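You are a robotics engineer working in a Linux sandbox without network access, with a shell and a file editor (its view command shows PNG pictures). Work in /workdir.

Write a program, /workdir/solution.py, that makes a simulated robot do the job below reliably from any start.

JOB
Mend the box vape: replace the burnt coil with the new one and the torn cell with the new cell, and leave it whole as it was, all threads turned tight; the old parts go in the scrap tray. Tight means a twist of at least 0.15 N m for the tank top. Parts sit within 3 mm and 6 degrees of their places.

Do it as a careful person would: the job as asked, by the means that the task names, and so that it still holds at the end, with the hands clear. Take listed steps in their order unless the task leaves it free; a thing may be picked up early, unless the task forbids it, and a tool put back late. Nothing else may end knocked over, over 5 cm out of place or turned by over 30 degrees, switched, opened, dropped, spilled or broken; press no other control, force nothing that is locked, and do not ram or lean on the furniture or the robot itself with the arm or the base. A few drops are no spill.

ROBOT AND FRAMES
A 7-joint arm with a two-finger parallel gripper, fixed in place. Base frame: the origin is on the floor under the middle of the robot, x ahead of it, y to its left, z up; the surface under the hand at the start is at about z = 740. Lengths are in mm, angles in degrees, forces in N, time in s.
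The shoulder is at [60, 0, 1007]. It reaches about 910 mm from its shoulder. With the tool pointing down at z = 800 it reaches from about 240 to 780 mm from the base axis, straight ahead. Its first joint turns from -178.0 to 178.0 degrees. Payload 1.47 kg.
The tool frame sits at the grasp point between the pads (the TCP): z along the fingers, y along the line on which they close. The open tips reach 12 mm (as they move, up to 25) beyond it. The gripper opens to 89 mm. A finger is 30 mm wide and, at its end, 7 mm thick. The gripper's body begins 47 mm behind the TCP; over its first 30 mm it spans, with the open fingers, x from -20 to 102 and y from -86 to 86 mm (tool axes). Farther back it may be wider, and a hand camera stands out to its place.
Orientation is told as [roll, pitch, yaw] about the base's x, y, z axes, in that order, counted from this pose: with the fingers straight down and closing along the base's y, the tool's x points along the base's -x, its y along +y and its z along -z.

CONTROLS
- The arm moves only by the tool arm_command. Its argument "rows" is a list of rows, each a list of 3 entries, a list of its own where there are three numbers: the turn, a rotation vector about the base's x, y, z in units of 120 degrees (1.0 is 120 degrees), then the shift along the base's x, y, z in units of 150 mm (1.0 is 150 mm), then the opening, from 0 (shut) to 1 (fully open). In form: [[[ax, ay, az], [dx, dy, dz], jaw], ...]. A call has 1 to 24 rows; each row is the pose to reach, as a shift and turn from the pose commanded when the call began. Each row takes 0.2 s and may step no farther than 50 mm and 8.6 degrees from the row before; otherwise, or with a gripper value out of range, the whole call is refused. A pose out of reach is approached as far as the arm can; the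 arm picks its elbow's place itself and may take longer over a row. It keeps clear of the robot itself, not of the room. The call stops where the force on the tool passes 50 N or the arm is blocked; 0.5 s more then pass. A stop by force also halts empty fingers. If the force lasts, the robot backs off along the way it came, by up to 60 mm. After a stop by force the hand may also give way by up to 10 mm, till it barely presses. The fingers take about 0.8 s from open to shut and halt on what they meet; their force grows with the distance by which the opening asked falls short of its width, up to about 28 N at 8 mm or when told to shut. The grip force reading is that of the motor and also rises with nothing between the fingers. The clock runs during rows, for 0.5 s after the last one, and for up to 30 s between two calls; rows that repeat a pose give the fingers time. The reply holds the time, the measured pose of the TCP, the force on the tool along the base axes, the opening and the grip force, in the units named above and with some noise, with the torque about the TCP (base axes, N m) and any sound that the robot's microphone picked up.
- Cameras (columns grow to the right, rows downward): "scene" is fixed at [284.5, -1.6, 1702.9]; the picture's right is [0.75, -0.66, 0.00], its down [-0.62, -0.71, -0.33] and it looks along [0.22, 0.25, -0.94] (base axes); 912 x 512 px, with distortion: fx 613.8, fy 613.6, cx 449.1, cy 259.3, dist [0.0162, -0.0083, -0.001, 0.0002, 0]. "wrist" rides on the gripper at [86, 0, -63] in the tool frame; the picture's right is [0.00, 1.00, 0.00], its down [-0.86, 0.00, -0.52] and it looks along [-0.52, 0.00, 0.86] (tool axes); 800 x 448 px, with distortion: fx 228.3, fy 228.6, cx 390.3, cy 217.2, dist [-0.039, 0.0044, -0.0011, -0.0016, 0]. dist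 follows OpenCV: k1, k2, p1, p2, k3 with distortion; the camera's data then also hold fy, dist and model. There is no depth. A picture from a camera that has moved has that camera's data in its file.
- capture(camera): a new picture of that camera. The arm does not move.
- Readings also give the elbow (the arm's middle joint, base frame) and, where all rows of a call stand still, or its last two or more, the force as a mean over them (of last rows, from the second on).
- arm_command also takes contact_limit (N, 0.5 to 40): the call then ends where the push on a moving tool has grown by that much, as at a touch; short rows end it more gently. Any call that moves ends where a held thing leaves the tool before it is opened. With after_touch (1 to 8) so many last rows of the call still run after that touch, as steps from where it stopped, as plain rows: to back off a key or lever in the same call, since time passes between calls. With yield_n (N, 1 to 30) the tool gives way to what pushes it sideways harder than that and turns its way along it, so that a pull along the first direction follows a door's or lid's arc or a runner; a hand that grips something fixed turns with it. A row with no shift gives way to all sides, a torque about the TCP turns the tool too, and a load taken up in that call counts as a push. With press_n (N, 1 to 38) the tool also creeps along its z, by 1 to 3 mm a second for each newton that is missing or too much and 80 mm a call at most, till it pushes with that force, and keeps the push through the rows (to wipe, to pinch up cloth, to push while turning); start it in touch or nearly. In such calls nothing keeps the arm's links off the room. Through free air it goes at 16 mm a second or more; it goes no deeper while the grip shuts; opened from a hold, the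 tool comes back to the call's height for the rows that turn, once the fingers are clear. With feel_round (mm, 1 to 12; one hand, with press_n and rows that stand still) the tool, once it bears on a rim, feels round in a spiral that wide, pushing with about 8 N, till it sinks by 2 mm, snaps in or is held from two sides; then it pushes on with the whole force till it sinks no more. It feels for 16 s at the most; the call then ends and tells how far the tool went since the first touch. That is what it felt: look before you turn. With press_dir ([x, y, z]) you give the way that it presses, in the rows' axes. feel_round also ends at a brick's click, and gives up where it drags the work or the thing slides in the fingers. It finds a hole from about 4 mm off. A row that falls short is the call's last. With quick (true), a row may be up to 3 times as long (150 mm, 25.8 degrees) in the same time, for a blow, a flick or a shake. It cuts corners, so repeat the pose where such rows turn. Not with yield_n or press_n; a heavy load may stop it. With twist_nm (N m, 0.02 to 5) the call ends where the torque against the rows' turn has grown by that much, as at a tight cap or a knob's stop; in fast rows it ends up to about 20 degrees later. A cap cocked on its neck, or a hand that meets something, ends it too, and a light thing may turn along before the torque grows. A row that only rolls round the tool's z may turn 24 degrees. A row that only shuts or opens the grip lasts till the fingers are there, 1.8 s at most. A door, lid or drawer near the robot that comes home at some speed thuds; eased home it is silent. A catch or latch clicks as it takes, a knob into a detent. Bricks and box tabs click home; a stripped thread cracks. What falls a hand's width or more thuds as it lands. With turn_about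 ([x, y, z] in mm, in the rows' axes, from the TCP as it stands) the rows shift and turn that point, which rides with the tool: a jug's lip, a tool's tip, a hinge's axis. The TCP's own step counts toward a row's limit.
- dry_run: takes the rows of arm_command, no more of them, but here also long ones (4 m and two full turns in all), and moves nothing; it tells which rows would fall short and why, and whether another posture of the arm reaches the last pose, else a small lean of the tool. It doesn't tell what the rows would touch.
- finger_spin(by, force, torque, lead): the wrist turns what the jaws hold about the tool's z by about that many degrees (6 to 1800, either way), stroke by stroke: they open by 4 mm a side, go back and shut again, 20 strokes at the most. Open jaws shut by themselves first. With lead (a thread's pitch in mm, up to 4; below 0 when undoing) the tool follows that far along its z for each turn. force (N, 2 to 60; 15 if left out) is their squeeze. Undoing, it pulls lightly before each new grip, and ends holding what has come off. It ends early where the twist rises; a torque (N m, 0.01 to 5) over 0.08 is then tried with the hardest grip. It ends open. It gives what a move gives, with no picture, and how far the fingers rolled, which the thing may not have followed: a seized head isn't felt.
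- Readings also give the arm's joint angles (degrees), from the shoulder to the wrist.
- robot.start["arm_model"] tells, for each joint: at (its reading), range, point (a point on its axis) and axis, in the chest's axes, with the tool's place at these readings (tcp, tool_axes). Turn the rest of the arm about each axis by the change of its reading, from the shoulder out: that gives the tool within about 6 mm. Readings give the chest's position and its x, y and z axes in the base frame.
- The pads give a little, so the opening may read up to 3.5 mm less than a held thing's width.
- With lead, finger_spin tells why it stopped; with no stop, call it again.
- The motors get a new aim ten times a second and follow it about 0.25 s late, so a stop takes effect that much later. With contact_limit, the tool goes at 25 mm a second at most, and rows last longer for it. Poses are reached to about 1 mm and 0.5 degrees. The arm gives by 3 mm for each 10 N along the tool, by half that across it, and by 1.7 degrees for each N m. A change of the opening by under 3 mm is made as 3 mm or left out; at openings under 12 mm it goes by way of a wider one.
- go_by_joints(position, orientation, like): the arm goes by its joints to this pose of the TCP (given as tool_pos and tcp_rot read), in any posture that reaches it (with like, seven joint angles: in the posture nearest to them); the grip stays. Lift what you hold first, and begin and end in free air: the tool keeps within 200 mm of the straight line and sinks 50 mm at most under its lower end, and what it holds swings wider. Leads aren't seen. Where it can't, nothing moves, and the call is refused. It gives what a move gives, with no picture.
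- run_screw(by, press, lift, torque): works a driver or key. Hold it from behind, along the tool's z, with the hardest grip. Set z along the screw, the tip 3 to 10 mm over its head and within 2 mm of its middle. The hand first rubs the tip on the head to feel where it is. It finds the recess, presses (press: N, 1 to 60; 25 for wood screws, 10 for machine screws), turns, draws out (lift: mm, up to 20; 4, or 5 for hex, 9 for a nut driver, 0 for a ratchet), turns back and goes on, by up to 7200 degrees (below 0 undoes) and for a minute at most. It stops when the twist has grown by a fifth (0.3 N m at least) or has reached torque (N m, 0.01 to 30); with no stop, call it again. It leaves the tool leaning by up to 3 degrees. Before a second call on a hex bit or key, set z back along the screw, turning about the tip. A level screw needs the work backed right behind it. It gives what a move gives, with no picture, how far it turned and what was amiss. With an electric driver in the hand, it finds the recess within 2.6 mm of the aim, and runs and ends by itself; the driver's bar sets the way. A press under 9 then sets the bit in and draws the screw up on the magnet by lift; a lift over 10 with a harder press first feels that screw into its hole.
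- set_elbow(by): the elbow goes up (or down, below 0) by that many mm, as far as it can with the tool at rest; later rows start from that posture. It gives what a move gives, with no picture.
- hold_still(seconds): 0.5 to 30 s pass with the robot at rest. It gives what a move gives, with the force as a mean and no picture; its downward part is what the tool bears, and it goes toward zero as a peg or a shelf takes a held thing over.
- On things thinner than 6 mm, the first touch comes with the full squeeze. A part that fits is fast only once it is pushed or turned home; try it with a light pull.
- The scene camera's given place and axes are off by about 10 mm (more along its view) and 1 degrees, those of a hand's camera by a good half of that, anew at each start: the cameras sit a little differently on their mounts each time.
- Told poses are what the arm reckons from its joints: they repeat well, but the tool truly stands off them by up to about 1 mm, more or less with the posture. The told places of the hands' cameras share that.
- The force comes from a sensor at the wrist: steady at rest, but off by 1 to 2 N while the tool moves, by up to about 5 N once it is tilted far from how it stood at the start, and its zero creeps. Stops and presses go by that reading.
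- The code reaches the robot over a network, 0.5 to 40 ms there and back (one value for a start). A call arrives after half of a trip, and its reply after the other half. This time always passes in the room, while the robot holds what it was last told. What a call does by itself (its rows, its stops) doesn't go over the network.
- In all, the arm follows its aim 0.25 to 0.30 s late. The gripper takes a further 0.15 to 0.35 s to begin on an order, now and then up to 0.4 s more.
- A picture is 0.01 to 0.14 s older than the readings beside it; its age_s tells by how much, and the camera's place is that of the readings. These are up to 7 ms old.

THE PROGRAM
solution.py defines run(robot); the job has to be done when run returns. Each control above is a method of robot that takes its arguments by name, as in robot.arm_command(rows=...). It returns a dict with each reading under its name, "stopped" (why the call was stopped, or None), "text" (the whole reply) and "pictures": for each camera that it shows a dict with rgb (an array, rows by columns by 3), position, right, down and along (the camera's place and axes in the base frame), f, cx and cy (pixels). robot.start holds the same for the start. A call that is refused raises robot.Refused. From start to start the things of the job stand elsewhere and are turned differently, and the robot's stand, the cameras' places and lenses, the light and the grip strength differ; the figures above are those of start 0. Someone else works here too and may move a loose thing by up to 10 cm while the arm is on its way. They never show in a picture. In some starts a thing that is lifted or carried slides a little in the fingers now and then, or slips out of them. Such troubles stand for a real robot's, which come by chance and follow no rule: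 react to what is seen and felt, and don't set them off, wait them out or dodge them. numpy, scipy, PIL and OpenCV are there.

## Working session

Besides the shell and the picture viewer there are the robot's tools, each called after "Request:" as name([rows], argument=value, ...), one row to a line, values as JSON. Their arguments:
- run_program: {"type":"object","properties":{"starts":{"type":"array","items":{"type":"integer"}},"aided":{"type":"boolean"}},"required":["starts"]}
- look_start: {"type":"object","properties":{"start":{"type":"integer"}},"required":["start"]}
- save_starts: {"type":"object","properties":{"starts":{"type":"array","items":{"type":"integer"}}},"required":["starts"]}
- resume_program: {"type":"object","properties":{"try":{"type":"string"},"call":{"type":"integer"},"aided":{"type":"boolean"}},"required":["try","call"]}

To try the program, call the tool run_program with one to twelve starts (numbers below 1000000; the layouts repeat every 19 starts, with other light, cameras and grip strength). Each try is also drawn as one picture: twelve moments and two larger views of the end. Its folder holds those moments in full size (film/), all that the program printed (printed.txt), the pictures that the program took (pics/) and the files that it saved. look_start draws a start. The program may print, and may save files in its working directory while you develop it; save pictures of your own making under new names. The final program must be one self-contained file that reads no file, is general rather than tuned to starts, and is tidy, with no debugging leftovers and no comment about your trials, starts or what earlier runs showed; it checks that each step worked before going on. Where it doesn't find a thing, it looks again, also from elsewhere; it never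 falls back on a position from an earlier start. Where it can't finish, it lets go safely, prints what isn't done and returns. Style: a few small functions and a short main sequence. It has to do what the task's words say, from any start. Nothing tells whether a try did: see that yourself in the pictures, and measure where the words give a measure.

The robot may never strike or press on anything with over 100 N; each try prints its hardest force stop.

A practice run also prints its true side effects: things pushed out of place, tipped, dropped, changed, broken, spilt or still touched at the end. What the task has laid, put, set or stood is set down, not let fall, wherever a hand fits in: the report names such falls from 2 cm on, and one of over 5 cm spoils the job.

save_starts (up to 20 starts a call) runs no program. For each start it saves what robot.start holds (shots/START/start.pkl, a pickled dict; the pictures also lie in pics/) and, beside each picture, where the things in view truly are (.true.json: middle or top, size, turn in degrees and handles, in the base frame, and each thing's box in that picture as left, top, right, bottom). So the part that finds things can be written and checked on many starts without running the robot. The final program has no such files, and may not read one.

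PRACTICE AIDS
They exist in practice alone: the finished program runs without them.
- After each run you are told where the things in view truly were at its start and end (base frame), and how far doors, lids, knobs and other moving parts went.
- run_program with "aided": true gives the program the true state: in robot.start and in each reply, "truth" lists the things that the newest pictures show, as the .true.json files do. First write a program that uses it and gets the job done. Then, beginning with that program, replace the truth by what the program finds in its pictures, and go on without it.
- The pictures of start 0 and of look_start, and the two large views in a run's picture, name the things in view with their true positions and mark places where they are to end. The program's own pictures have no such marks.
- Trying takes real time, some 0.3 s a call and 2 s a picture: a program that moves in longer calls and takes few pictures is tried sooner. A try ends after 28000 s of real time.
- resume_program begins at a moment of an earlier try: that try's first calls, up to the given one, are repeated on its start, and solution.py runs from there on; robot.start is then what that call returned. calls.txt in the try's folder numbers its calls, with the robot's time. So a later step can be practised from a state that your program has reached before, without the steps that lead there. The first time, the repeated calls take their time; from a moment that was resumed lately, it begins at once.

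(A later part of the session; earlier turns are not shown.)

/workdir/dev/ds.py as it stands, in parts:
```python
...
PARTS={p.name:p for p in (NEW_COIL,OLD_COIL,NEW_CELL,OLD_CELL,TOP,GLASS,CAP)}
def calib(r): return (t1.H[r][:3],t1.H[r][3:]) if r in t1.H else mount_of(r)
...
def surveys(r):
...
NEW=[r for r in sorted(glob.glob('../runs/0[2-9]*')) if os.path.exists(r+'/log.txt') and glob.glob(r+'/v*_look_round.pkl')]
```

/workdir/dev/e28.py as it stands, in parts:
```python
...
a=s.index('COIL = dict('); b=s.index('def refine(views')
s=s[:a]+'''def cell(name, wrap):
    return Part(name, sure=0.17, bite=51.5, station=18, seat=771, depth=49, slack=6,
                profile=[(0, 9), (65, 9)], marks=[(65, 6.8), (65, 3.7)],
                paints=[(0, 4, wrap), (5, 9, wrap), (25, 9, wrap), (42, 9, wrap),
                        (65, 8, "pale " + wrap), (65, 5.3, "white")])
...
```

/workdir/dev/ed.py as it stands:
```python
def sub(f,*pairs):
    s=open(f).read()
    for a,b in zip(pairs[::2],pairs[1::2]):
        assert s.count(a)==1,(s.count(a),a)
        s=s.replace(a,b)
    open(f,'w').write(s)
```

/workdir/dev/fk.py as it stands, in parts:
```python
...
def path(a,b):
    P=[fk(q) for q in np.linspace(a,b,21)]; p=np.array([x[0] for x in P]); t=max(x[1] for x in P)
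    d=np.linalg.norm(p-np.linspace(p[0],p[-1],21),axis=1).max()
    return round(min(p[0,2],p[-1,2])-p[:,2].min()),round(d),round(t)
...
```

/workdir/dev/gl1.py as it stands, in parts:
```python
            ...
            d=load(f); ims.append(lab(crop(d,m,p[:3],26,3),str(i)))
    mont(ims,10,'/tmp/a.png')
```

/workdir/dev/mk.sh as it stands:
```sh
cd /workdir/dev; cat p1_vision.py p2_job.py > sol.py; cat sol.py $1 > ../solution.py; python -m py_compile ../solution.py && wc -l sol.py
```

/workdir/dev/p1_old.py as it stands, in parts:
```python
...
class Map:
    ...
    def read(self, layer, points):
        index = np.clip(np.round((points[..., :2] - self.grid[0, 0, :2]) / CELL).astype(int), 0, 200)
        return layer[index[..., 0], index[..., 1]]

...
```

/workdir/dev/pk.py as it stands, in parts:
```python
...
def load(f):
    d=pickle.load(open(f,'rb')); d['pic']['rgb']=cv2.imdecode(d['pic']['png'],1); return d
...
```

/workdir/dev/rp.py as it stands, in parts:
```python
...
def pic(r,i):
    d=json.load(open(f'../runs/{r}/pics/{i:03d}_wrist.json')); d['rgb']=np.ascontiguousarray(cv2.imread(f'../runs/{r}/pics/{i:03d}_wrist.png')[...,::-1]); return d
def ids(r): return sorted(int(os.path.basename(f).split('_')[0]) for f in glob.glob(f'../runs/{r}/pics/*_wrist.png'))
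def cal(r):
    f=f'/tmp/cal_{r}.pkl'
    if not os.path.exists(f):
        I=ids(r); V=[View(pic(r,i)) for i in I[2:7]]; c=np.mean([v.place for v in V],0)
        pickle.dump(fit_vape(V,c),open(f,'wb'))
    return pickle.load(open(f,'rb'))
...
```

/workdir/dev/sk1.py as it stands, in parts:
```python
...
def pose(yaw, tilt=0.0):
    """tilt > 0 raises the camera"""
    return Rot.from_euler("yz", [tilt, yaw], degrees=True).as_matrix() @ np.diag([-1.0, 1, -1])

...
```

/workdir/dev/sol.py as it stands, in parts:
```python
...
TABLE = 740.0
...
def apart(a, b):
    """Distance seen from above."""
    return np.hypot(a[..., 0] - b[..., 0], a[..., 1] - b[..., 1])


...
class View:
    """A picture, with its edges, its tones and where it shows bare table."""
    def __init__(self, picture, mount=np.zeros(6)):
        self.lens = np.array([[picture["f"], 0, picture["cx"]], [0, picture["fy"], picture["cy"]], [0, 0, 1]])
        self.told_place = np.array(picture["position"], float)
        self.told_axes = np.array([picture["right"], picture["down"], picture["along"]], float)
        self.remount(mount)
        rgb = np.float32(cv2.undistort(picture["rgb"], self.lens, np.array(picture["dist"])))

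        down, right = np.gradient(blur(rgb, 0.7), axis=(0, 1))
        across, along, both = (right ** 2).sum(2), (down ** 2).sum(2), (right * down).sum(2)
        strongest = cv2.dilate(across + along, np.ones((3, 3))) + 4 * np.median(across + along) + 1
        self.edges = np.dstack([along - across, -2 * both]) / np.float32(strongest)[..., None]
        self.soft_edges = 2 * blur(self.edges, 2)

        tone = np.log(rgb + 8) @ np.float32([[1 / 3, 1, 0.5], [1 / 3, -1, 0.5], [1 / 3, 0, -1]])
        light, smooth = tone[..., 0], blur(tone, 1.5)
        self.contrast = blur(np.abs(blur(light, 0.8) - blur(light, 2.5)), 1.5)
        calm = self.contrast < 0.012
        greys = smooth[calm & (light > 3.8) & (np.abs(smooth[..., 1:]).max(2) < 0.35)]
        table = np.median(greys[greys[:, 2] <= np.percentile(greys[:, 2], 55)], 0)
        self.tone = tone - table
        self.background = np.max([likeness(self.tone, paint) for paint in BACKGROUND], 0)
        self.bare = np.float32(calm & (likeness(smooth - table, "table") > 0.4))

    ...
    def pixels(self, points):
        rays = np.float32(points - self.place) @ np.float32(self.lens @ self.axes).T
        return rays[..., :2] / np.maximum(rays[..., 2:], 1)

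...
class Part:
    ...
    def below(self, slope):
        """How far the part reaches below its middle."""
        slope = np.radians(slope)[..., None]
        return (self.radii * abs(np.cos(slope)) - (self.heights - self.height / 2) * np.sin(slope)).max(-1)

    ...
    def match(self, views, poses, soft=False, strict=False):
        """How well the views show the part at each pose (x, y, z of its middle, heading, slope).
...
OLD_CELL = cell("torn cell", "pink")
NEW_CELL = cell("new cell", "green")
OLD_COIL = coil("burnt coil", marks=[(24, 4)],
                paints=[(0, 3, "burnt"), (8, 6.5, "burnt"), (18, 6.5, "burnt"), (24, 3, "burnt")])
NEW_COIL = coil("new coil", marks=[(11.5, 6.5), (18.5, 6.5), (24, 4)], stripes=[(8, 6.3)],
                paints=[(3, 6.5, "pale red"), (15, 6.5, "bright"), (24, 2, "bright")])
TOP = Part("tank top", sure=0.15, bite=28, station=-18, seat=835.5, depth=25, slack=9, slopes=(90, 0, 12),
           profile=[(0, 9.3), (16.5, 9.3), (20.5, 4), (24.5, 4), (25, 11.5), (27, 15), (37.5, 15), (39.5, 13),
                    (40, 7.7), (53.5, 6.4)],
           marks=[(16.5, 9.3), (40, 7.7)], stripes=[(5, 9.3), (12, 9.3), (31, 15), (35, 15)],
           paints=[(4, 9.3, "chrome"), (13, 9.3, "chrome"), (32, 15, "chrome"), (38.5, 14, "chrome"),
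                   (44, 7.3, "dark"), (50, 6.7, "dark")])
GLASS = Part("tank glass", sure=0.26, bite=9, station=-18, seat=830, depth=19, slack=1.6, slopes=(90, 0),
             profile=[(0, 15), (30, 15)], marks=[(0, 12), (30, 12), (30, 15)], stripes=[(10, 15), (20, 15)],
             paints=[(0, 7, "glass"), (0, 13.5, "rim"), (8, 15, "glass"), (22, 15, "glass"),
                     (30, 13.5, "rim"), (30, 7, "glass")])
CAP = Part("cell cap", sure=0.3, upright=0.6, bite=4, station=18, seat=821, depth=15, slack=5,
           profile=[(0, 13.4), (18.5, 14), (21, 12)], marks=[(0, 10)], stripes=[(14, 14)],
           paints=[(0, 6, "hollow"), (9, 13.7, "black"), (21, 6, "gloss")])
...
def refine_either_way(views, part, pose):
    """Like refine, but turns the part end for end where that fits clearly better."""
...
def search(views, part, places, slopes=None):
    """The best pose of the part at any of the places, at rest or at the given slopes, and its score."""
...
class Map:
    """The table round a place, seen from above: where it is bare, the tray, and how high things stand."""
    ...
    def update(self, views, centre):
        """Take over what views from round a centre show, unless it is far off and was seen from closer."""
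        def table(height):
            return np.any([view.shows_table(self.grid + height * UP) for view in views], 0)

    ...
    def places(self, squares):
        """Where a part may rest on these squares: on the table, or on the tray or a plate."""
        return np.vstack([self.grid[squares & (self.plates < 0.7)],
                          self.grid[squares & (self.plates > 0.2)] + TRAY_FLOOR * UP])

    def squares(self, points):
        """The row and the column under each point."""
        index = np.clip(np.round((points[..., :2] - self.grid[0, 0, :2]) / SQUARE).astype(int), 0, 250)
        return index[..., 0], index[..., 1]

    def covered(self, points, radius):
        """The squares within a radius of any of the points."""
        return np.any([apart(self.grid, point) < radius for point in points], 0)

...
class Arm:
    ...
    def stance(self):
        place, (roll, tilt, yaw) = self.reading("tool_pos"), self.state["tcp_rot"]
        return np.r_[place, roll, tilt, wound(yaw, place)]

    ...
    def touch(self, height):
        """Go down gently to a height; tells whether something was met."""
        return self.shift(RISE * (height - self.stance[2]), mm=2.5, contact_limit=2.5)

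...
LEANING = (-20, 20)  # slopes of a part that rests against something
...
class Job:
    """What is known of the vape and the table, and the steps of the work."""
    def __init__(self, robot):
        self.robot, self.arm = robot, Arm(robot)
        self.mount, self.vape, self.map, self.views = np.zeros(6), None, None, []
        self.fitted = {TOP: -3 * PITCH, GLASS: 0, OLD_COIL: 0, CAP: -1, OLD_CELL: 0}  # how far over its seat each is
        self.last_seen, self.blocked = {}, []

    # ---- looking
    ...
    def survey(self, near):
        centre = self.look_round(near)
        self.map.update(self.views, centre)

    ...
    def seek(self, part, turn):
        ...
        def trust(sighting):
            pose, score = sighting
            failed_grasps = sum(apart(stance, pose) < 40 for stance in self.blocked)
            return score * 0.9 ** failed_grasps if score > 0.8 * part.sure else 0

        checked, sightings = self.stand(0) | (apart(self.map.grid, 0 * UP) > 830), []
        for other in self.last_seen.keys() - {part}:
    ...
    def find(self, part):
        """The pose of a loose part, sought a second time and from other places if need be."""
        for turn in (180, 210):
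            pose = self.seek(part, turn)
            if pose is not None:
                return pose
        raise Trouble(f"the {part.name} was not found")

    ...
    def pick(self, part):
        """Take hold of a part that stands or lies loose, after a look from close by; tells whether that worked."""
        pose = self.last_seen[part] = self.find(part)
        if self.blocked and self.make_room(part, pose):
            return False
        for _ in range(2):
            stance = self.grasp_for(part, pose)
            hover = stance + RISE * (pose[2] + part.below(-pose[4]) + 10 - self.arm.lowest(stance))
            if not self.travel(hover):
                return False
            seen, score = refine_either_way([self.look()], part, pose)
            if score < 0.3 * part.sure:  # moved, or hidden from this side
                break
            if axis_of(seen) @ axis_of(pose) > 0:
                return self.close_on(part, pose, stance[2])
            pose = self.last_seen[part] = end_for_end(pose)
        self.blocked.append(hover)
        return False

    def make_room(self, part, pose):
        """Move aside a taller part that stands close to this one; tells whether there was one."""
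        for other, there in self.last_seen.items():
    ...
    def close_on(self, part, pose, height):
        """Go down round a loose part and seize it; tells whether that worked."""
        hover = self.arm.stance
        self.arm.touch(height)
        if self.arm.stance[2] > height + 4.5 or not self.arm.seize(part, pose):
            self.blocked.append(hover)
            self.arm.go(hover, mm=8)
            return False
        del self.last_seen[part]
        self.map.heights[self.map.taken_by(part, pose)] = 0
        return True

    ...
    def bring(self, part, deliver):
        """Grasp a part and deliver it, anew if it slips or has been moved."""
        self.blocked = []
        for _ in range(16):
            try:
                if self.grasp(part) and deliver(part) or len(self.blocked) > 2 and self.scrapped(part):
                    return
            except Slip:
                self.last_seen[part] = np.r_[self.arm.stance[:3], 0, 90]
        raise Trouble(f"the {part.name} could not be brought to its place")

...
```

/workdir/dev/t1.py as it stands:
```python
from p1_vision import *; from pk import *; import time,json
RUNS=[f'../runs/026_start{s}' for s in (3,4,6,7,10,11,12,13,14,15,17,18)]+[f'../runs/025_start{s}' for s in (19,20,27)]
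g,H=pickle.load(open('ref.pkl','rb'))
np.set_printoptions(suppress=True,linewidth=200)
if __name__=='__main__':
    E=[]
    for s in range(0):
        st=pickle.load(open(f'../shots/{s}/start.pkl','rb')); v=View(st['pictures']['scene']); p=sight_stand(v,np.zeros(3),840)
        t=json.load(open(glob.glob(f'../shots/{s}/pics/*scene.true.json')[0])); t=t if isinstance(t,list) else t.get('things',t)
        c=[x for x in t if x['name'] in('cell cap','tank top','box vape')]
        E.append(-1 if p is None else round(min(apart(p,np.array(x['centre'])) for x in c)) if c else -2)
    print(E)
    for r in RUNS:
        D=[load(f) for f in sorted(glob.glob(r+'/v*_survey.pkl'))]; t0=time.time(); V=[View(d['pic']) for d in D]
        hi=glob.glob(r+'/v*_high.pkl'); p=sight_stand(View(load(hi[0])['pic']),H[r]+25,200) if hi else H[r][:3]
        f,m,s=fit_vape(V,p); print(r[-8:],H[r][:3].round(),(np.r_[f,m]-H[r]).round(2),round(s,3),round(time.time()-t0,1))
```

View /workdir/runs/055_start94/film.png

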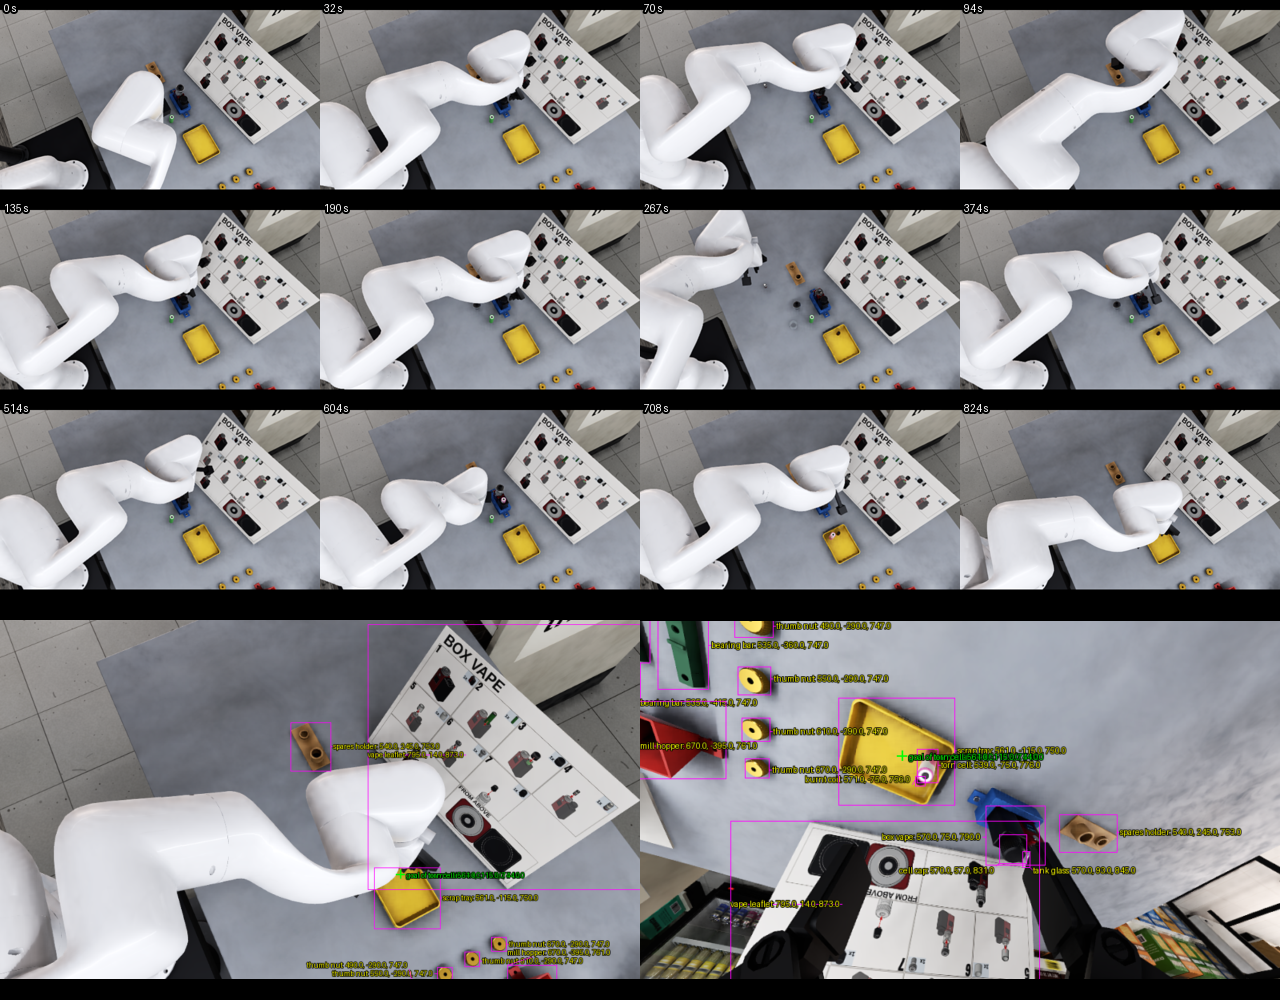

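View /workdir/runs/055_start91/film.png

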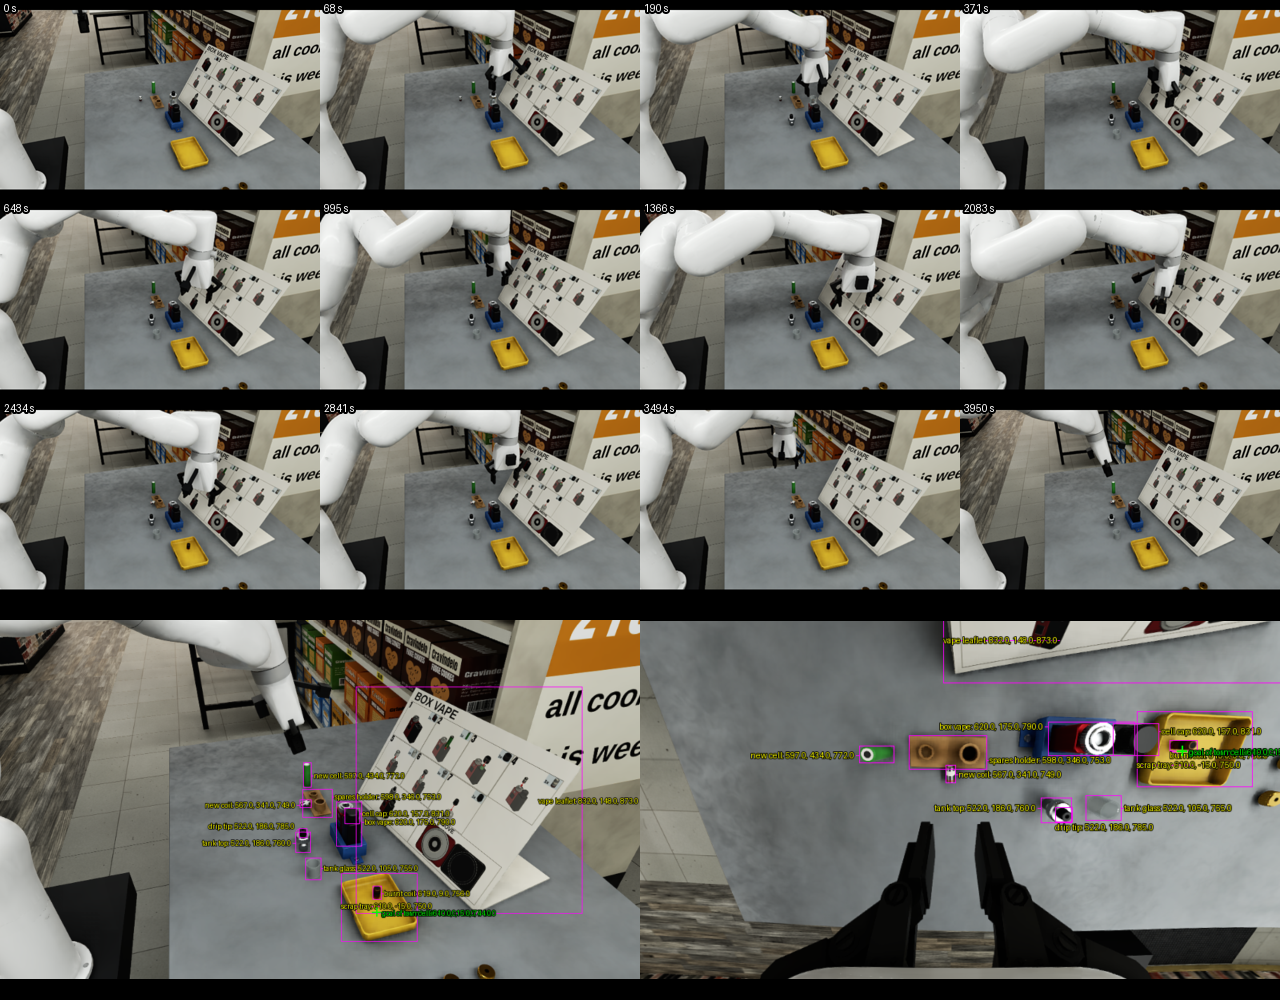

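```bash
cd /workdir/dev; cat > /tmp/q.py <<'E'
import sys; sys.path.insert(0,'/workdir/dev')
from rp import *
def crop(p,m,c,R,sc):
    v=View(p,m); im=cv2.undistort(p['rgb'],v.lens,np.array(p['dist'])); u=v.pixels(np.array(c,float))
    im=cv2.resize(cv2.getRectSubPix(im,(2*R,2*R),(float(u[0]),float(u[1]))),None,fx=sc,fy=sc,interpolation=cv2.INTER_CUBIC)
    return np.uint8(255*(im/255.)**0.7)
rows=[]
r='055_start94'; I=ids(r); m=cal(r)[1]
row=[crop(pic(r,i),m,[570,85,840],80,1) for i in I[-8:]]; rows.append(np.hstack(row))
r='055_start91'; I=ids(r); m=cal(r)[1]; print(cal(r),len(I))
for i in I[28:75]: print(i,np.round(pic(r,i)['position']),end=' | ')
ims=[]
for i in I[32:56]:
    im=crop(pic(r,i),m,[545,360,750],80,1); cv2.putText(im,str(i),(2,14),0,0.5,(255,255,0),1); ims.append(im)
rows+=[np.hstack(ims[k:k+8]) for k in (0,8,16)]
cv2.imwrite('/tmp/a.png',np.vstack(rows)[...,::-1])
E
python /tmp/q.py
```

```text
(array([619.82, 174.64, -90.18]), array([-1.15, -1.8 ,  1.88, -0.28, -0.21,  0.13]), np.float64(0.537700910204471)) 969
73 [651. 258. 995.] | 75 [705. 197. 995.] | 78 [690. 115. 994.] | 80 [548. 120. 994.] | 131 [532. 181. 995.] | 133 [651. 258. 994.] | 136 [704. 196. 995.] | 138 [690. 115. 994.] | 140 [548. 121. 994.] | 158 [549. 121. 994.] | 160 [690. 115. 995.] | 162 [705. 196. 995.] | 164 [650. 258. 995.] | 167 [533. 180. 993.] | 185 [465. 307. 995.] | 187 [598. 351. 994.] | 190 [584. 433. 995.] | 192 [510. 470. 994.] | 194 [428. 355. 995.] | 199 [429. 386. 863.] | 206 [465. 295. 995.] | 209 [562. 398. 994.] | 211 [629. 351. 995.] | 213 [633. 269. 994.] | 215 [495. 242. 995.] | 220 [668. 369. 828.] | 226 [502. 264. 994.] | 229 [638. 296. 994.] | 231 [632. 377. 995.] | 233 [564. 423. 994.] | 235 [470. 316. 994.] | 237 [596.  72. 995.] | 240 [727. 127. 994.]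 | 242 [768.  56. 994.] | 244 [736. -21. 995.] | 246 [600.  13. 994.] | 248 [601.  26. 994.] | 250 [740.  -3. 994.] | 253 [766.  73. 995.] | 255 [725. 143. 994.] | 257 [594.  88. 994.] | 259 [488. 353. 995.] | 261 [575. 462. 994.] | 263 [646. 420. 995.] | 266 [657. 338. 994.] | 268 [520. 301. 995.] | 270 [554. 230. 994.] | 
```

View /tmp/a.png

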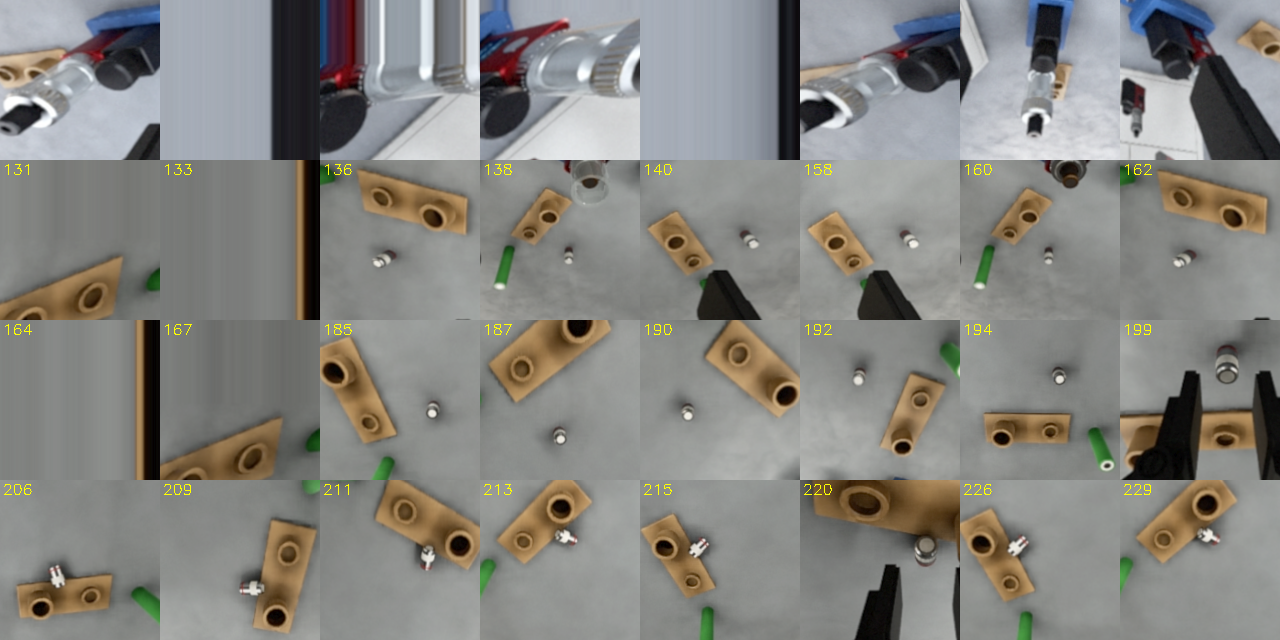

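```bash
cd /workdir/dev; sed -n '198,227p' ../runs/055_start91/calls.txt | tr '\n' ';'; cat > /tmp/q2.py <<'E'
import sys; sys.path.insert(0,'/workdir/dev')
from rp import *
r='055_start91'; I=ids(r); vape,m,_=cal(r)
P={i:json.load(open(f'../runs/{r}/pics/{i:03d}_wrist.json')) for i in I}
low=[i for i in I if P[i]['position'][2]<960]
for i in low:
    p=P[i]; print(i,np.round(p['position']),np.round(p['along'],2), 'next',I[I.index(i)+1] if i!=I[-1] else None)
M=Map(vape)
for grp in ([206,209,211,213,215],[226,229,231,233,235]):
    V=[View(pic(r,i),m) for i in grp]; M.update(V,np.array([560,330,740.]))
    pl=M.places(M.covered([[567,341]],20) if 0 else M.covered([np.array([567,341.])],20))
    a=search(V,NEW_COIL,pl); b=search(V,NEW_COIL,pl,LEANING); print(a,b)
    h=[View(pic(r,220),m)]; print('  hover',refine_either_way(h,NEW_COIL,a[0]),refine_either_way(h,NEW_COIL,b[0]))
E
python /tmp/q2.py
```

```text
198 342.4 s capture;199 349.6 s arm_command;200 349.6 s capture;201 352.5 s arm_command;202 352.5 s capture;203 355.5 s arm_command;204 355.5 s capture;205 358.4 s arm_command;206 358.4 s capture;207 361.4 s arm_command;208 361.4 s capture;209 365.5 s arm_command;210 365.5 s capture;211 368.5 s arm_command;212 368.5 s capture;213 371.4 s arm_command;214 371.4 s capture;215 374.4 s arm_command;216 374.4 s capture;217 377.4 s arm_command;218 377.4 s capture;219 384.9 s arm_command;220 384.9 s capture;221 387.9 s arm_command;222 387.9 s capture;223 390.8 s arm_command;224 390.8 s capture;225 393.8 s arm_command;226 393.8 s capture;227 396.8 s arm_command;199 [429. 386. 863.] [ 0.52 -0.03 -0.86] next 206
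220 [668. 369. 828.] [-0.73 -0.24 -0.64] next 226
364 [608. 341. 880.] [-0.27  0.   -0.96] next 372
511 [585. 336. 897.] [-0.02 -0.   -1.  ] next 519
656 [450. 348. 834.] [ 0.72 -0.08 -0.69] next 664
807 [749.  88. 907.] [ 0.12  0.07 -0.99] next 815
943 [788. -11. 902.] [-0.02 -0.   -1.  ] next 947
1098 [758.  50. 906.] [ 0.14  0.03 -0.99] next 1106
1245 [758.  49. 905.] [ 0.14  0.03 -0.99] next 1249
1389 [620. 333. 879.] [-0.28  0.02 -0.96] next 1397
1531 [459. 334. 829.] [ 0.77  0.   -0.64] next 1537
1672 [769.  92. 902.] [-0.02 -0.   -1.  ] next 1676
1816 [788. -15. 902.] [-0.02  0.   -1.  ] next 1820
1957 [771.  71. 902.] [-0.02 -0.01 -1.  ] next 1961
2087 [788. -14. 902.] [-0.02 -0.01 -1.  ] next 2091
2228 [680. 337. 828.] [-0.76 -0.02 -0.64] next 2233
2233 [613. 336. 879.] [-0.28 -0.   -0.96] next None
(array([559.7 , 334.29, 750.5 ,  18.18,   0.  ]), np.float64(0.22023430206113806)) (array([561.32, 335.14, 749.93,  17.13,  19.39]), np.float64(0.24155147163017968))
  hover (array([558.9 , 334.68, 750.5 ,  17.34,   0.  ]), np.float64(0.0699206049814784)) (array([562.15, 335.61, 749.67,  17.46,  17.8 ]), np.float64(0.25325408341099054))
(array([560.23, 334.28, 750.5 ,  20.12,   0.  ]), np.float64(0.23671389314804445)) (array([561.16, 334.98, 749.96,  13.77,  19.59]), np.float64(0.2314973624640347))
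  hover (array([566.84, 338.27, 750.5 , 202.95,   0.  ]), np.float64(0.10582310918610283)) (array([562.12, 335.6 , 749.66,  17.46,  17.73]), np.float64(0.2526666581347813))
```

```bash
cd /workdir/dev; cat > /tmp/q3.py <<'E'
import sys; sys.path.insert(0,'/workdir/dev')
from rp import *
r='055_start91'; I=ids(r); vape,m,_=cal(r)
caps=[int(l.split()[0]) for l in open(f'../runs/{r}/calls.txt') if 'capture' in l]
print(len(caps),len(I),caps[:4],I[:4])
mp=dict(zip(I[::-1],caps[::-1])); print({i:mp[i] for i in (194,199,206,220,226,364,372,511,519,656,664)})
L=open(f'../runs/{r}/calls.txt').read().split('\n'); print(';'.join(L[mp[199]-1:mp[206]]),'\n',';'.join(L[mp[220]-3:mp[226]]))
def crop(p,m,c,R,sc):
    v=View(p,m); im=cv2.undistort(p['rgb'],v.lens,np.array(p['dist'])); u=v.pixels(np.array(c,float))
    im=cv2.resize(cv2.getRectSubPix(im,(2*R,2*R),(float(u[0]),float(u[1]))),None,fx=sc,fy=sc,interpolation=cv2.INTER_CUBIC)
    return np.uint8(255*(im/255.)**0.7)
ims=[]
for i in (220,364,511,656,1389,1531,2228,2233):
    im=crop(pic(r,i),m,[562,336,750],80,2); cv2.putText(im,str(i),(2,14),0,0.5,(255,255,0),1); ims.append(im)
cv2.imwrite('/tmp/a.png',np.vstack([np.hstack(ims[:4]),np.hstack(ims[4:])])[...,::-1])
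E
python /tmp/q3.py
```

```text
969 969 [1, 4, 6, 8] [0, 5, 7, 10]
{194: 161, 199: 165, 206: 172, 220: 184, 226: 190, 364: 318, 372: 326, 511: 458, 519: 466, 656: 598, 664: 606}
165 280.6 s capture;166 283.4 s arm_command;167 284.9 s arm_command;168 285.9 s arm_command;169 289.1 s arm_command;170 292.7 s arm_command;171 294.6 s arm_command;172 294.6 s capture 
 182 316.2 s arm_command;183 321.1 s arm_command;184 321.1 s capture;185 322.3 s arm_command;186 323.1 s arm_command;187 324.5 s arm_command;188 328.9 s arm_command;189 330.6 s arm_command;190 330.6 s capture
```

View /tmp/a.png

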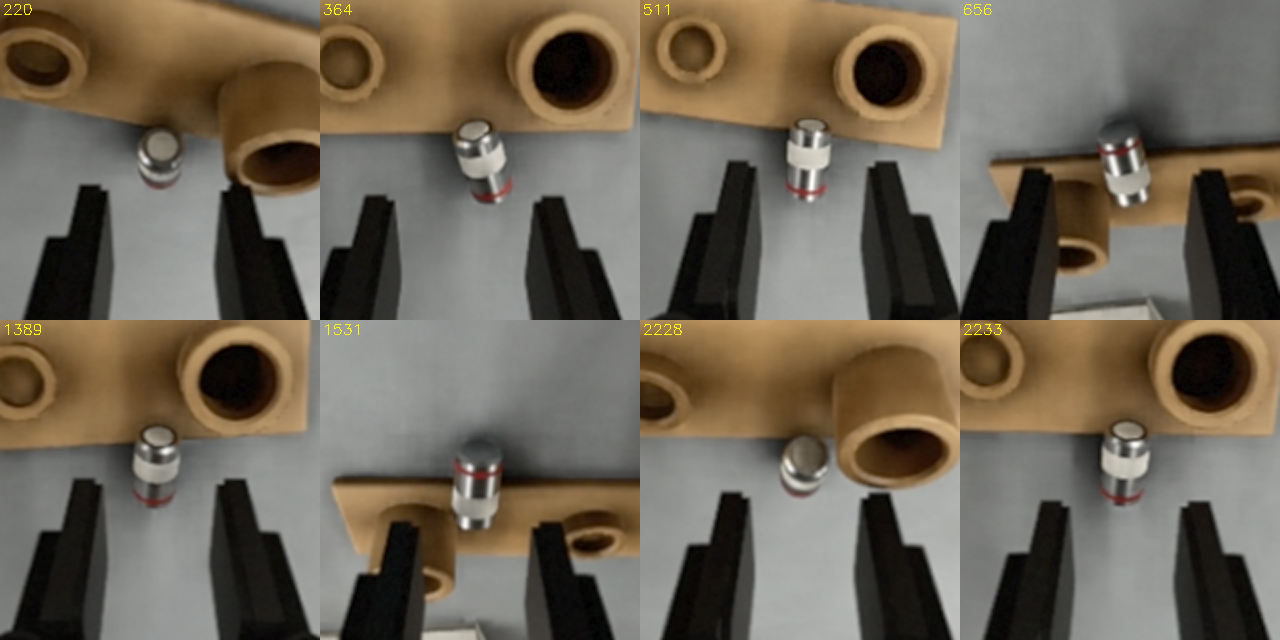

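```bash
cd /workdir/dev; cat > res91.py <<'E'

def run(robot):
    job=Job(robot); job.vape=np.array([619.82,174.64,-90.18]); job.mount=np.array([-1.15,-1.8,1.88,-0.28,-0.21,0.13]); job.map=Map(job.vape)
    job.fitted={CAP:-1,OLD_CELL:0}; job.last_seen={GLASS:np.array([522,105,755,0,90.]),TOP:np.array([522,186,766.7,0,90.]),NEW_CELL:np.array([597,434,772.5,0,90.]),OLD_COIL:np.array([619,9,756,0,90.])}
    job.last_seen[NEW_COIL]=np.r_[job.arm.stance[:3],0,90]; job.arm.opening=0
    job.survey(job.vape); job.bring(NEW_COIL,job.seat); print("done")
E
(sed 's/for _ in range(16):/for _ in range(5):/' sol.py; cat res91.py spy.py) > ../solution.py
```

```text
(no output)
```

Request:
resume_program(try="055_start91", call=169, aided=true)

```text
start 91: the program ran to its end; ended at 1214 s after 492 calls; force stops 0; side effects: none; picture: runs/056_start91/film.png
truly, at the start (base frame, mm): new coil middle [514.0, 381.0, 752.0], turned -148.0 degrees; tank glass middle [620.0, 193.0, 845.0], turned -90.0 degrees; new cell middle [597.0, 434.0, 772.0], turned -14.0 degrees; tank top middle [620.0, 193.0, 853.0], turned -90.0 degrees; drip tip middle [620.0, 193.0, 878.0], turned -90.0 degrees; cell cap middle [620.0, 157.0, 831.0], turned -90.0 degrees; scrap top [610.0, -15.0, 744.0], turned -90.0 degrees
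truly, at the end (base frame, mm): new coil middle [563.0, 336.0, 749.0], turned 74.0 degrees; tank glass middle [522.0, 105.0, 755.0], turned -108.0 degrees; tank top middle [522.0, 186.0, 760.0], turned 22.0 degrees; drip tip middle [522.0, 186.0, 785.0], turned 22.0 degrees; cell cap middle [620.0, 157.0, 831.0], turned -89.0 degrees; burnt coil middle [619.0, 9.0, 756.0], turned 2.0 degrees; scrap top [610.0, -15.0, 744.0], turned -90.0 degrees; vape leaflet middle [832.0, 148.0, 873.0], turned -79.0 degrees; scrap tray middle [610.0, -15.0, 750.0], turned -90.0 degrees; box vape middle [620.0, 175.0, 790.0], turned -89.0 degrees; thumb nut middle [720.0, -190.0, 747.0], turned -90.0 degrees; thumb nut middle [660.0, -190.0, 747.0], turned -90.0 degrees; thumb nut middle [600.0, -190.0, 747.0], turned -90.0 degrees; spares holder middle [594.0, 346.0, 753.0], turned -89.0 degrees; mill hopper middle [720.0, -295.0, 761.0], turned -90.0 degrees
  File "solution.py", line 1165, in run
    job.survey(job.vape); job.bring(NEW_COIL,job.seat); print("done")
                          ~~~~~~~~~^^^^^^^^^^^^^^^^^^^
  File "solution.py", line 1236, in g
    r=f(*a,**k)
  File "solution.py", line 1110, in bring
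    raise Trouble(f"the {part.name} could not be brought to its place")
<run_path>.Trouble: the new coil could not be brought to its place
```

```bash
cd /workdir/dev; cp sol.py ../solution.py; grep -v "look_round\|END\|LAST" ../runs/056_start91/log.txt | awk '!/search/ || /err \[ *-?[0-9]\.[0-9]* +-?[0-9]\./' | sed 's/  */ /g; s/new coil//' | cut -c1-150 | head -70
```

```text
#0 t=289.1 v0 STOP stopped in row 14: the held thing left the tool; the commanded pose is now the measured one [554.6, 309.1, 847.8] [-0.1, 0.3, 0.1]
#11 t=306.3 v5 >> bring (  seat)
#21 t=321.2 v10 search (()  [378]) = ([560. 334.1 750.5 19.2 0. ] 0.23) err [-1. -1.9 1.5] tilt 73
#22 t=327.4 v10 grasp_for (  [560. 334.1 750.5 19.2 0. ]) = [571.4 338.1 773.7 0. -19. 199.2] 
#25 t=338.1 v10 touch ( 795.52) = False [571.3 337.7 795.8] +0.3
#26 t=338.1 v11 refine (()  [560. 334.1 750.5 19.2 0. ]) = ([559.3 334.9 750.5 17. 0. ] 0.07) err [-1.7 -0.1 1.5] tilt 73
#26 t=338.1 v11 refine (()  [560. 334.1 750.5 199.2 0. ]) = ([559.7 335. 750.5 197.2 0. ] 0.08) err [-1.3 -0. 1.5] tilt 73
#27 t=339.4 v11 touch ( 773.72) = True [571.4 337.9 795.3] +21.6
#28 t=340.1 v11 pick ( ) = False 
#40 t=359.4 v16 search (()  [429]) = ([560.3 334.4 750.5 19.8 0. ] 0.24) err [-0.7 -0.6 1.5] tilt 73
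#41 t=365.7 v16 grasp_for (  [560.3 334.4 750.5 19.8 0. ]) = [545.1 333.9 773.2 0. -15. 361.8] 
#43 t=372.3 v16 touch ( 795.03) = False [544.7 334.2 795.4] +0.4
#44 t=372.3 v17 refine (()  [560.3 334.4 750.5 19.8 0. ]) = ([555.1 334.3 750.5 16.6 0. ] 0.13) err [-5.9 -0.7 1.5] tilt 73
#44 t=372.3 v17 refine (()  [560.3 334.4 750.5 199.8 0. ]) = ([561.3 335.7 750.5 193.2 0. ] 0.08) err [0.3 0.7 1.5] tilt 73
#45 t=374.9 v17 touch ( 773.23) = False [544.9 334. 773.1] +-0.1
#47 t=378.4 v17 seize (  [560.3 334.4 750.5 19.8 0. ]) = False w 34.0 
#48 t=379.5 v17 pick ( ) = False 
#60 t=396.9 v22 search (()  [414]) = ([561.1 332.1 750.5 3.6 0. ] 0.20) err [-0.9 -0.9 1.5] tilt 73
#181 t=621.9 v82 grasp_for (  [752.5 59.9 752. 0. 90. ]) = [732.8 54.8 770.4 0. 30. 194.6] 
#184 t=632.4 v82 touch ( 803.15) = False [732.4 54.4 802.5] +-0.7
#185 t=632.4 v83 refine (()  [752.5 59.9 752. 0. 90. ]) = ([751.2 59.7 752. 0. 90. ] 0.00) err [ 189.2 -273.3 3. ] tilt 73
#185 t=632.4 v83 pick ( ) = False 
#197 t=652.7 v88 search (()  [2799]) = ([560. 335. 746.5 36.9 0. ] 0.16) err [-2. 2. -2.5] tilt 73
#207 t=673.6 v93 search (()  [411]) = ([561. 332.3 750.5 5.8 0. ] 0.22) err [-1. -0.7 1.5] tilt 73
#276 t=808.9 v127 >> swing_to ( [499.4 25.4 0. ] 40.00)
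#341 t=927.7 v158 grasp_for (  [561. 332.3 750.5 5.8 0. ]) = [549.9 331.1 773.2 0. 15. 185.8] 
#343 t=937.7 v158 touch ( 795.03) = False [550. 331.3 794.7] +-0.3
#344 t=937.7 v159 refine (()  [561. 332.3 750.5 5.8 0. ]) = ([562.4 332.6 750.5 5.1 0. ] 0.08) err [ 0.4 -0.4 1.5] tilt 73
#344 t=937.7 v159 refine (()  [561. 332.3 750.5 185.8 0. ]) = ([564.9 333.6 750.5 195.6 0. ] 0.15) err [2.9 0.6 1.5] tilt 73
#345 t=941.5 v159 grasp_for (  [561. 332.3 750.5 185.8 0. ]) = [542. 330.3 773.2 0. 15. 185.8] 
#348 t=948.3 v159 touch ( 795.03) = False [542.2 329.6 794.8] +-0.2
#349 t=948.3 v160 refine (()  [561. 332.3 750.5 185.8 0. ]) = ([564. 333.3 750.5 191.3 0. ] 0.15) err [2. 0.3 1.5] tilt 73
#349 t=948.3 v160 refine (()  [561. 332.3 750.5 365.8 0. ]) = ([562.1 332.7 750.5 366. 0. ] 0.10) err [ 0.1 -0.3 1.5] tilt 73
#350 t=950.9 v160 touch ( 773.23) = False [541.4 329.9 774.1] +0.9
#352 t=953.8 v160 seize (  [561. 332.3 750.5 185.8 0. ]) = False w 26.9 
#353 t=954.9 v160 pick ( ) = False 
#365 t=974.3 v165 search (()  [420]) = ([561.6 334.7 750.5 367.6 0. ] 0.23) err [-1.4 -1.3 1.5] tilt 74
#444 t=1123.1 v204 >> swing_to ( [496.4 -59.6 -0. ] 320.00)
#489 t=1205.3 v225 grasp_for (  [752. 61.9 752. 0. 90. ]) = [731.8 63.8 770.4 0. 30. 174.7] 
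#491 t=1214.4 v225 touch ( 803.15) = False [731.6 63.5 803.5] +0.3
#492 t=1214.4 v226 refine (()  [752. 61.9 752. 0. 90. ]) = ([750.7 61.7 752. 0. 90. ] 0.00) err [ 187.7 -274.3 3. ] tilt 74
#492 t=1214.4 v226 pick ( ) = False 
#492 t=1214.4 v226 Traceback (most recent call last):
 File "solution.py", line 1254, in run
 try: _run(spy)
 ~~~~^^^^^
 File "solution.py", line 1165, in run
 job.survey(job.vape); job.bring(NEW_COIL,job.seat); print("done")
 ~~~~~~~~~^^^^^^^^^^^^^^^^^^^
 File "solution.py", line 1236, in g
 r=f(*a,**k)
 File "solution.py", line 1110, in bring
 raise Trouble(f"the {part.name} could not be brought to its place")
<run_path>.Trouble: the  could not be brought to its place
```

```bash
cd /workdir/dev; cmp sol.py ../solution.py && echo plain; nproc; cat crops.py | head -30; cat all5.py
```

```text
plain
2
from sol import *; from pk import *; import re,sys
def mount_of(r):
    l=[l for l in open(r+'/log.txt') if 'fit_vape' in l][-1]; b=re.findall(r'\[([^\]]*)\]',l.split('=',2)[2]); return np.array(b[0].split(),float),np.array(b[1].split(),float)
def crop(d,m,c,R=26,sc=5):
    v=View(d['pic'],m); im=cv2.undistort(d['pic']['rgb'],v.lens,np.array(d['pic']['dist'])); u=v.pixels(np.array(c,float))
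    return cv2.resize(cv2.getRectSubPix(im,(2*R,2*R),(float(u[0]),float(u[1]))),None,fx=sc,fy=sc,interpolation=cv2.INTER_CUBIC)[::-1,::-1]
def pics(r,a,b): return [load(glob.glob(f'{r}/v{i:03d}_*.pkl')[0]) for i in range(a,b)]
if __name__=='__main__':
    ims=[]
    for r,a,n in (('029_start9',27,'new coil'),('027_start0',27,'new coil'),('029_start16',95,'burnt coil'),('029_start10',77,'burnt coil'),('029_start10',77,'torn cell')):
        r='../runs/'+r; m=mount_of(r)[1]
        for d in pics(r,a,a+5): ims.append(crop(d,m,d['truth'][n]['centre']) if 'coil' in n else crop(d,m,d['truth'][n]['centre'],43,3))
    mont(ims,5,'/tmp/a.png')
from ds import *
np.set_printoptions(suppress=True,precision=2,linewidth=220)
R=pickle.load(open('/tmp/full4.pkl','rb'))
for n in PARTS:
    for lying in (1,0):
        A=np.array([x[3] for x in R if x[0]==n and (abs(x[2][4])!=90)==lying]); print(n,'lying' if lying else 'standing',len(A))
        for i in (0,1):
            a=A[:,i]; print('   ','old new'.split()[i],'score',np.sort(a[:,0])[:4],'err',np.sort(a[:,1])[::-1][:4],np.median(a[:,1]).round(2),'ang',np.sort(np.degrees(np.arccos(abs(a[:,2]).clip(0,1))))[::-1][:4].round(),'hover',np.sort(a[:,3])[:4],'turned',(a[:,2]*a[:,4]<0).sum())
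```

```bash
cd /workdir/dev; cat > lean1.py <<'E'
from ds import *
from multiprocessing import Pool
np.set_printoptions(suppress=True,precision=2,linewidth=220)
cv2.setNumThreads(1)
def cases():
    out=[]
    for r in NEW:
        seen={}
        for S in surveys(r):
            d=pickle.load(open(S[-1],'rb')); d0=pickle.load(open(S[0],'rb')); c=(np.array(d['pos'])+d0['pos'])/2
            for n,p in PARTS.items():
                t=d['truth'].get(n)
                if t and t.get('tilt') is not None and 25<t['tilt']<155 and 735<t['centre'][2]<785 and apart(np.array(t['centre']),c)<60 and d['w']>80 and t==d0['truth'].get(n):
                    k=(n,*(np.array(t['centre'][:2])//25)); seen[k]=seen.get(k,0)+1
                    if seen[k]<=(3 if '056' in r else 1): out.append((r,S,n))
    return out
def one(a):
    r,S,n=a; part=PARTS[n]
    try: vape,m=(np.array([619.82,174.64,-90.18]),np.array([-1.15,-1.8,1.88,-0.28,-0.21,0.13])) if '056' in r else calib(r)
    except Exception: return None
    D=[load(f) for f in S]; V=[View(d['pic'],m) for d in D]; t=D[-1]['truth'][n]; c=np.array(t['centre'],float)
    M=Map(vape); M.update(V,c)
    a=search(V,part,M.places(M.covered([c],22)))
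    b=search(V,part,M.places(M.covered([a[0]],15)),LEANING)
    P=np.array([a[0],b[0]])
    return r[8:],os.path.basename(S[0])[:4],n,t,P,part.match(V,P),part.match(V,P,strict=True),M.plates[M.squares(a[0])]
if __name__=='__main__':
    C=cases(); print(len(C),flush=True)
    with Pool(2) as p: R=[x for x in p.map(one,C,1) if x]
    pickle.dump(R,open('/tmp/lean1.pkl','wb'))
E
time OMP_NUM_THREADS=1 python lean1.py
cat > lean2.py <<'E'
from ds import *
np.set_printoptions(suppress=True,precision=2,linewidth=220)
R=pickle.load(open('/tmp/lean1.pkl','rb'))
for n in PARTS:
    print(n); flat=[]
    for r,v,k,t,P,s,st,pl in R:
        if k!=n: continue
        sl=90-t['tilt']; rest=min(abs(sl-x) for x in PARTS[n].slopes)<4
        if rest: flat.append((round(float(st[1]/st[0]),2),round(float(P[1,4]-sl))))
        else: print('  ',r,v,'true',sl,t['centre'][2],'slopes',P[:,4].round(),'z',P[:,2].round(1),'score',s,'strict ratio',(st[1]/st[0]).round(2),'plates',pl.round(2))
    print('   flat',len(flat),sorted(flat)[::-1][:8])
E
python lean2.py
```

```text
279
new coil
   038_start7 v033 true 51 757.0 slopes [ 90. -40.] z [756.  755.4] score [0.07 0.09] strict ratio 0.86 plates 0.74
   039_start7 v072 true 17 749.0 slopes [  0. -17.] z [750.5 749.1] score [0.16 0.14] strict ratio 1.17 plates 0.31
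   056_start91 v005 true 17 749.0 slopes [0. 9.] z [750.5 748. ] score [0.23 0.26] strict ratio 1.26 plates 0.26
   056_start91 v011 true 17 749.0 slopes [0. 6.] z [750.5 747.5] score [0.24 0.24] strict ratio 1.0 plates 0.26
   056_start91 v017 true 17 749.0 slopes [ 0. -3.] z [750.5 751. ] score [0.2 0.2] strict ratio 1.01 plates 0.26
   flat 50 [(1.34, -20), (1.34, -26), (1.29, -30), (1.27, -38), (1.26, -9), (1.25, -7), (1.22, -24), (1.22, -31)]
burnt coil
   034_start43 v027 true 56 753.0 slopes [  0. -40.] z [746.5 751.4] score [0.16 0.21] strict ratio 1.93 plates 0.36
   flat 18 [(1.43, 7), (1.41, 15), (1.37, -39), (1.29, 14), (1.14, 5), (1.12, 11), (1.12, -5), (1.12, -8)]
new cell
   flat 64 [(1.34, -3), (1.22, -5), (1.18, -3), (1.16, -3), (1.11, -3), (1.1, 3), (1.1, -2), (1.1, -3)]
torn cell
   039_start9 v096 true -17 762.0 slopes [  0. -13.] z [753. 760.] score [0.22 0.32] strict ratio 1.69 plates 0.52
   042_start4 v137 true 18 762.0 slopes [ 0. 18.] z [753.  762.5] score [0.3 0.4] strict ratio 1.75 plates 0.37
   043_start13 v093 true 35 765.0 slopes [  0. -37.] z [749.  766.8] score [0.18 0.24] strict ratio 1.41 plates 0.06
   flat 6 [(1.21, -8), (1.14, -4), (1.12, -5), (1.04, -3), (1.0, 0), (0.99, 0)]
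tank top
   flat 50 [(1.28, 2), (1.26, 6), (1.2, 7), (1.18, 4), (1.16, 5), (1.12, 4), (1.12, 3), (1.12, -6)]
tank glass
   050_start3 v043 true 55 761.0 slopes [90. 27.] z [755.  760.2] score [0.18 0.25] strict ratio 1.73 plates 0.0
   flat 35 [(1.39, 0), (1.08, -2), (1.07, 16), (1.05, -3), (1.02, 1), (1.02, -1), (1.01, -1), (1.0, 0)]
cell cap
   flat 42 [(1.15, 2), (1.1, 1), (1.07, 2), (1.04, 3), (1.02, 2), (1.02, 1), (1.02, 1), (1.02, 1)]
real	8m45.973s
user	16m19.714s
sys	0m5.978s
```

```bash
cd /workdir/dev; cp p2_job.py p2_055.py; cp p1_vision.py p1_055.py; python - <<'E'
from ed import sub
sub('p2_job.py','''        hover = self.arm.stance
        self.arm.touch(height)
''','''        hover = self.arm.stance
        # What lies on a plate may hang over its edge, so there the fingers feel on down to the table.
        self.arm.touch(height - (pose[2] - part.below(pose[4]) - TABLE) * (abs(pose[4]) != 90))
''',
'''            failed_grasps = sum(apart(stance, pose) < 40 for stance in self.blocked)
            return score * 0.9 ** failed_grasps if score > 0.8 * part.sure else 0
''','''            failed_grasps = sum(apart(stance, pose) < 40 for stance in self.blocked)
            failed_looks = sum(apart(place, pose) < 15 for place in self.unconfirmed)
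            return score * 0.95 ** failed_grasps * 0.8 ** failed_looks if score > 0.8 * part.sure else 0
''',
'''        self.last_seen, self.blocked = {}, []
''','''        self.last_seen, self.blocked, self.unconfirmed = {}, [], []
''',
'''        self.blocked.append(hover)
        return False

    def make_room''','''        self.blocked.append(hover)
        self.unconfirmed.append(pose)
        return False

    def make_room''',
'''        self.blocked = []
        for _ in range(16):''','''        self.blocked, self.unconfirmed = [], []
        for _ in range(16):''',
'''            self.blocked = []
            self.last_seen[part] = self.find(part)''','''            self.blocked, self.unconfirmed = [], []
            self.last_seen[part] = self.find(part)''')
E
sh mk.sh; (sed 's/for _ in range(16):/for _ in range(8):/' sol.py; cat res91.py spy.py) > ../solution.py
```

```text
1162 sol.py
```

Request:
resume_program(try="055_start91", call=169, aided=true)

```text
start 91: the program ran to its end; ended at 588 s after 155 calls; force stops 0; side effects: none; picture: runs/057_start91/film.png
truly, at the start (base frame, mm): new coil middle [514.0, 381.0, 752.0], turned -148.0 degrees; tank glass middle [620.0, 193.0, 845.0], turned -90.0 degrees; new cell middle [597.0, 434.0, 772.0], turned -14.0 degrees; tank top middle [620.0, 193.0, 853.0], turned -90.0 degrees; drip tip middle [620.0, 193.0, 878.0], turned -90.0 degrees; cell cap middle [620.0, 157.0, 831.0], turned -90.0 degrees; scrap top [610.0, -15.0, 744.0], turned -90.0 degrees
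truly, at the end (base frame, mm): new coil middle [620.0, 193.0, 837.0], turned 147.0 degrees; tank glass middle [457.0, 139.0, 755.0], turned -114.0 degrees; new cell middle [597.0, 434.0, 772.0], turned -14.0 degrees; tank top middle [522.0, 188.0, 760.0], turned 21.0 degrees; drip tip middle [522.0, 188.0, 785.0], turned 22.0 degrees; cell cap middle [620.0, 157.0, 831.0], turned -89.0 degrees; burnt coil middle [619.0, 9.0, 756.0], turned 2.0 degrees; scrap top [610.0, -15.0, 744.0], turned -90.0 degrees; box vape middle [620.0, 175.0, 790.0], turned -89.0 degrees; spares holder middle [590.0, 345.0, 753.0], turned -90.0 degrees; vape leaflet middle [832.0, 148.0, 873.0], turned -79.0 degrees; scrap tray middle [610.0, -15.0, 750.0], turned -90.0 degrees; thumb nut middle [660.0, -190.0, 747.0], turned -90.0 degrees; thumb nut middle [720.0, -190.0, 747.0], turned -90.0 degrees
done
```

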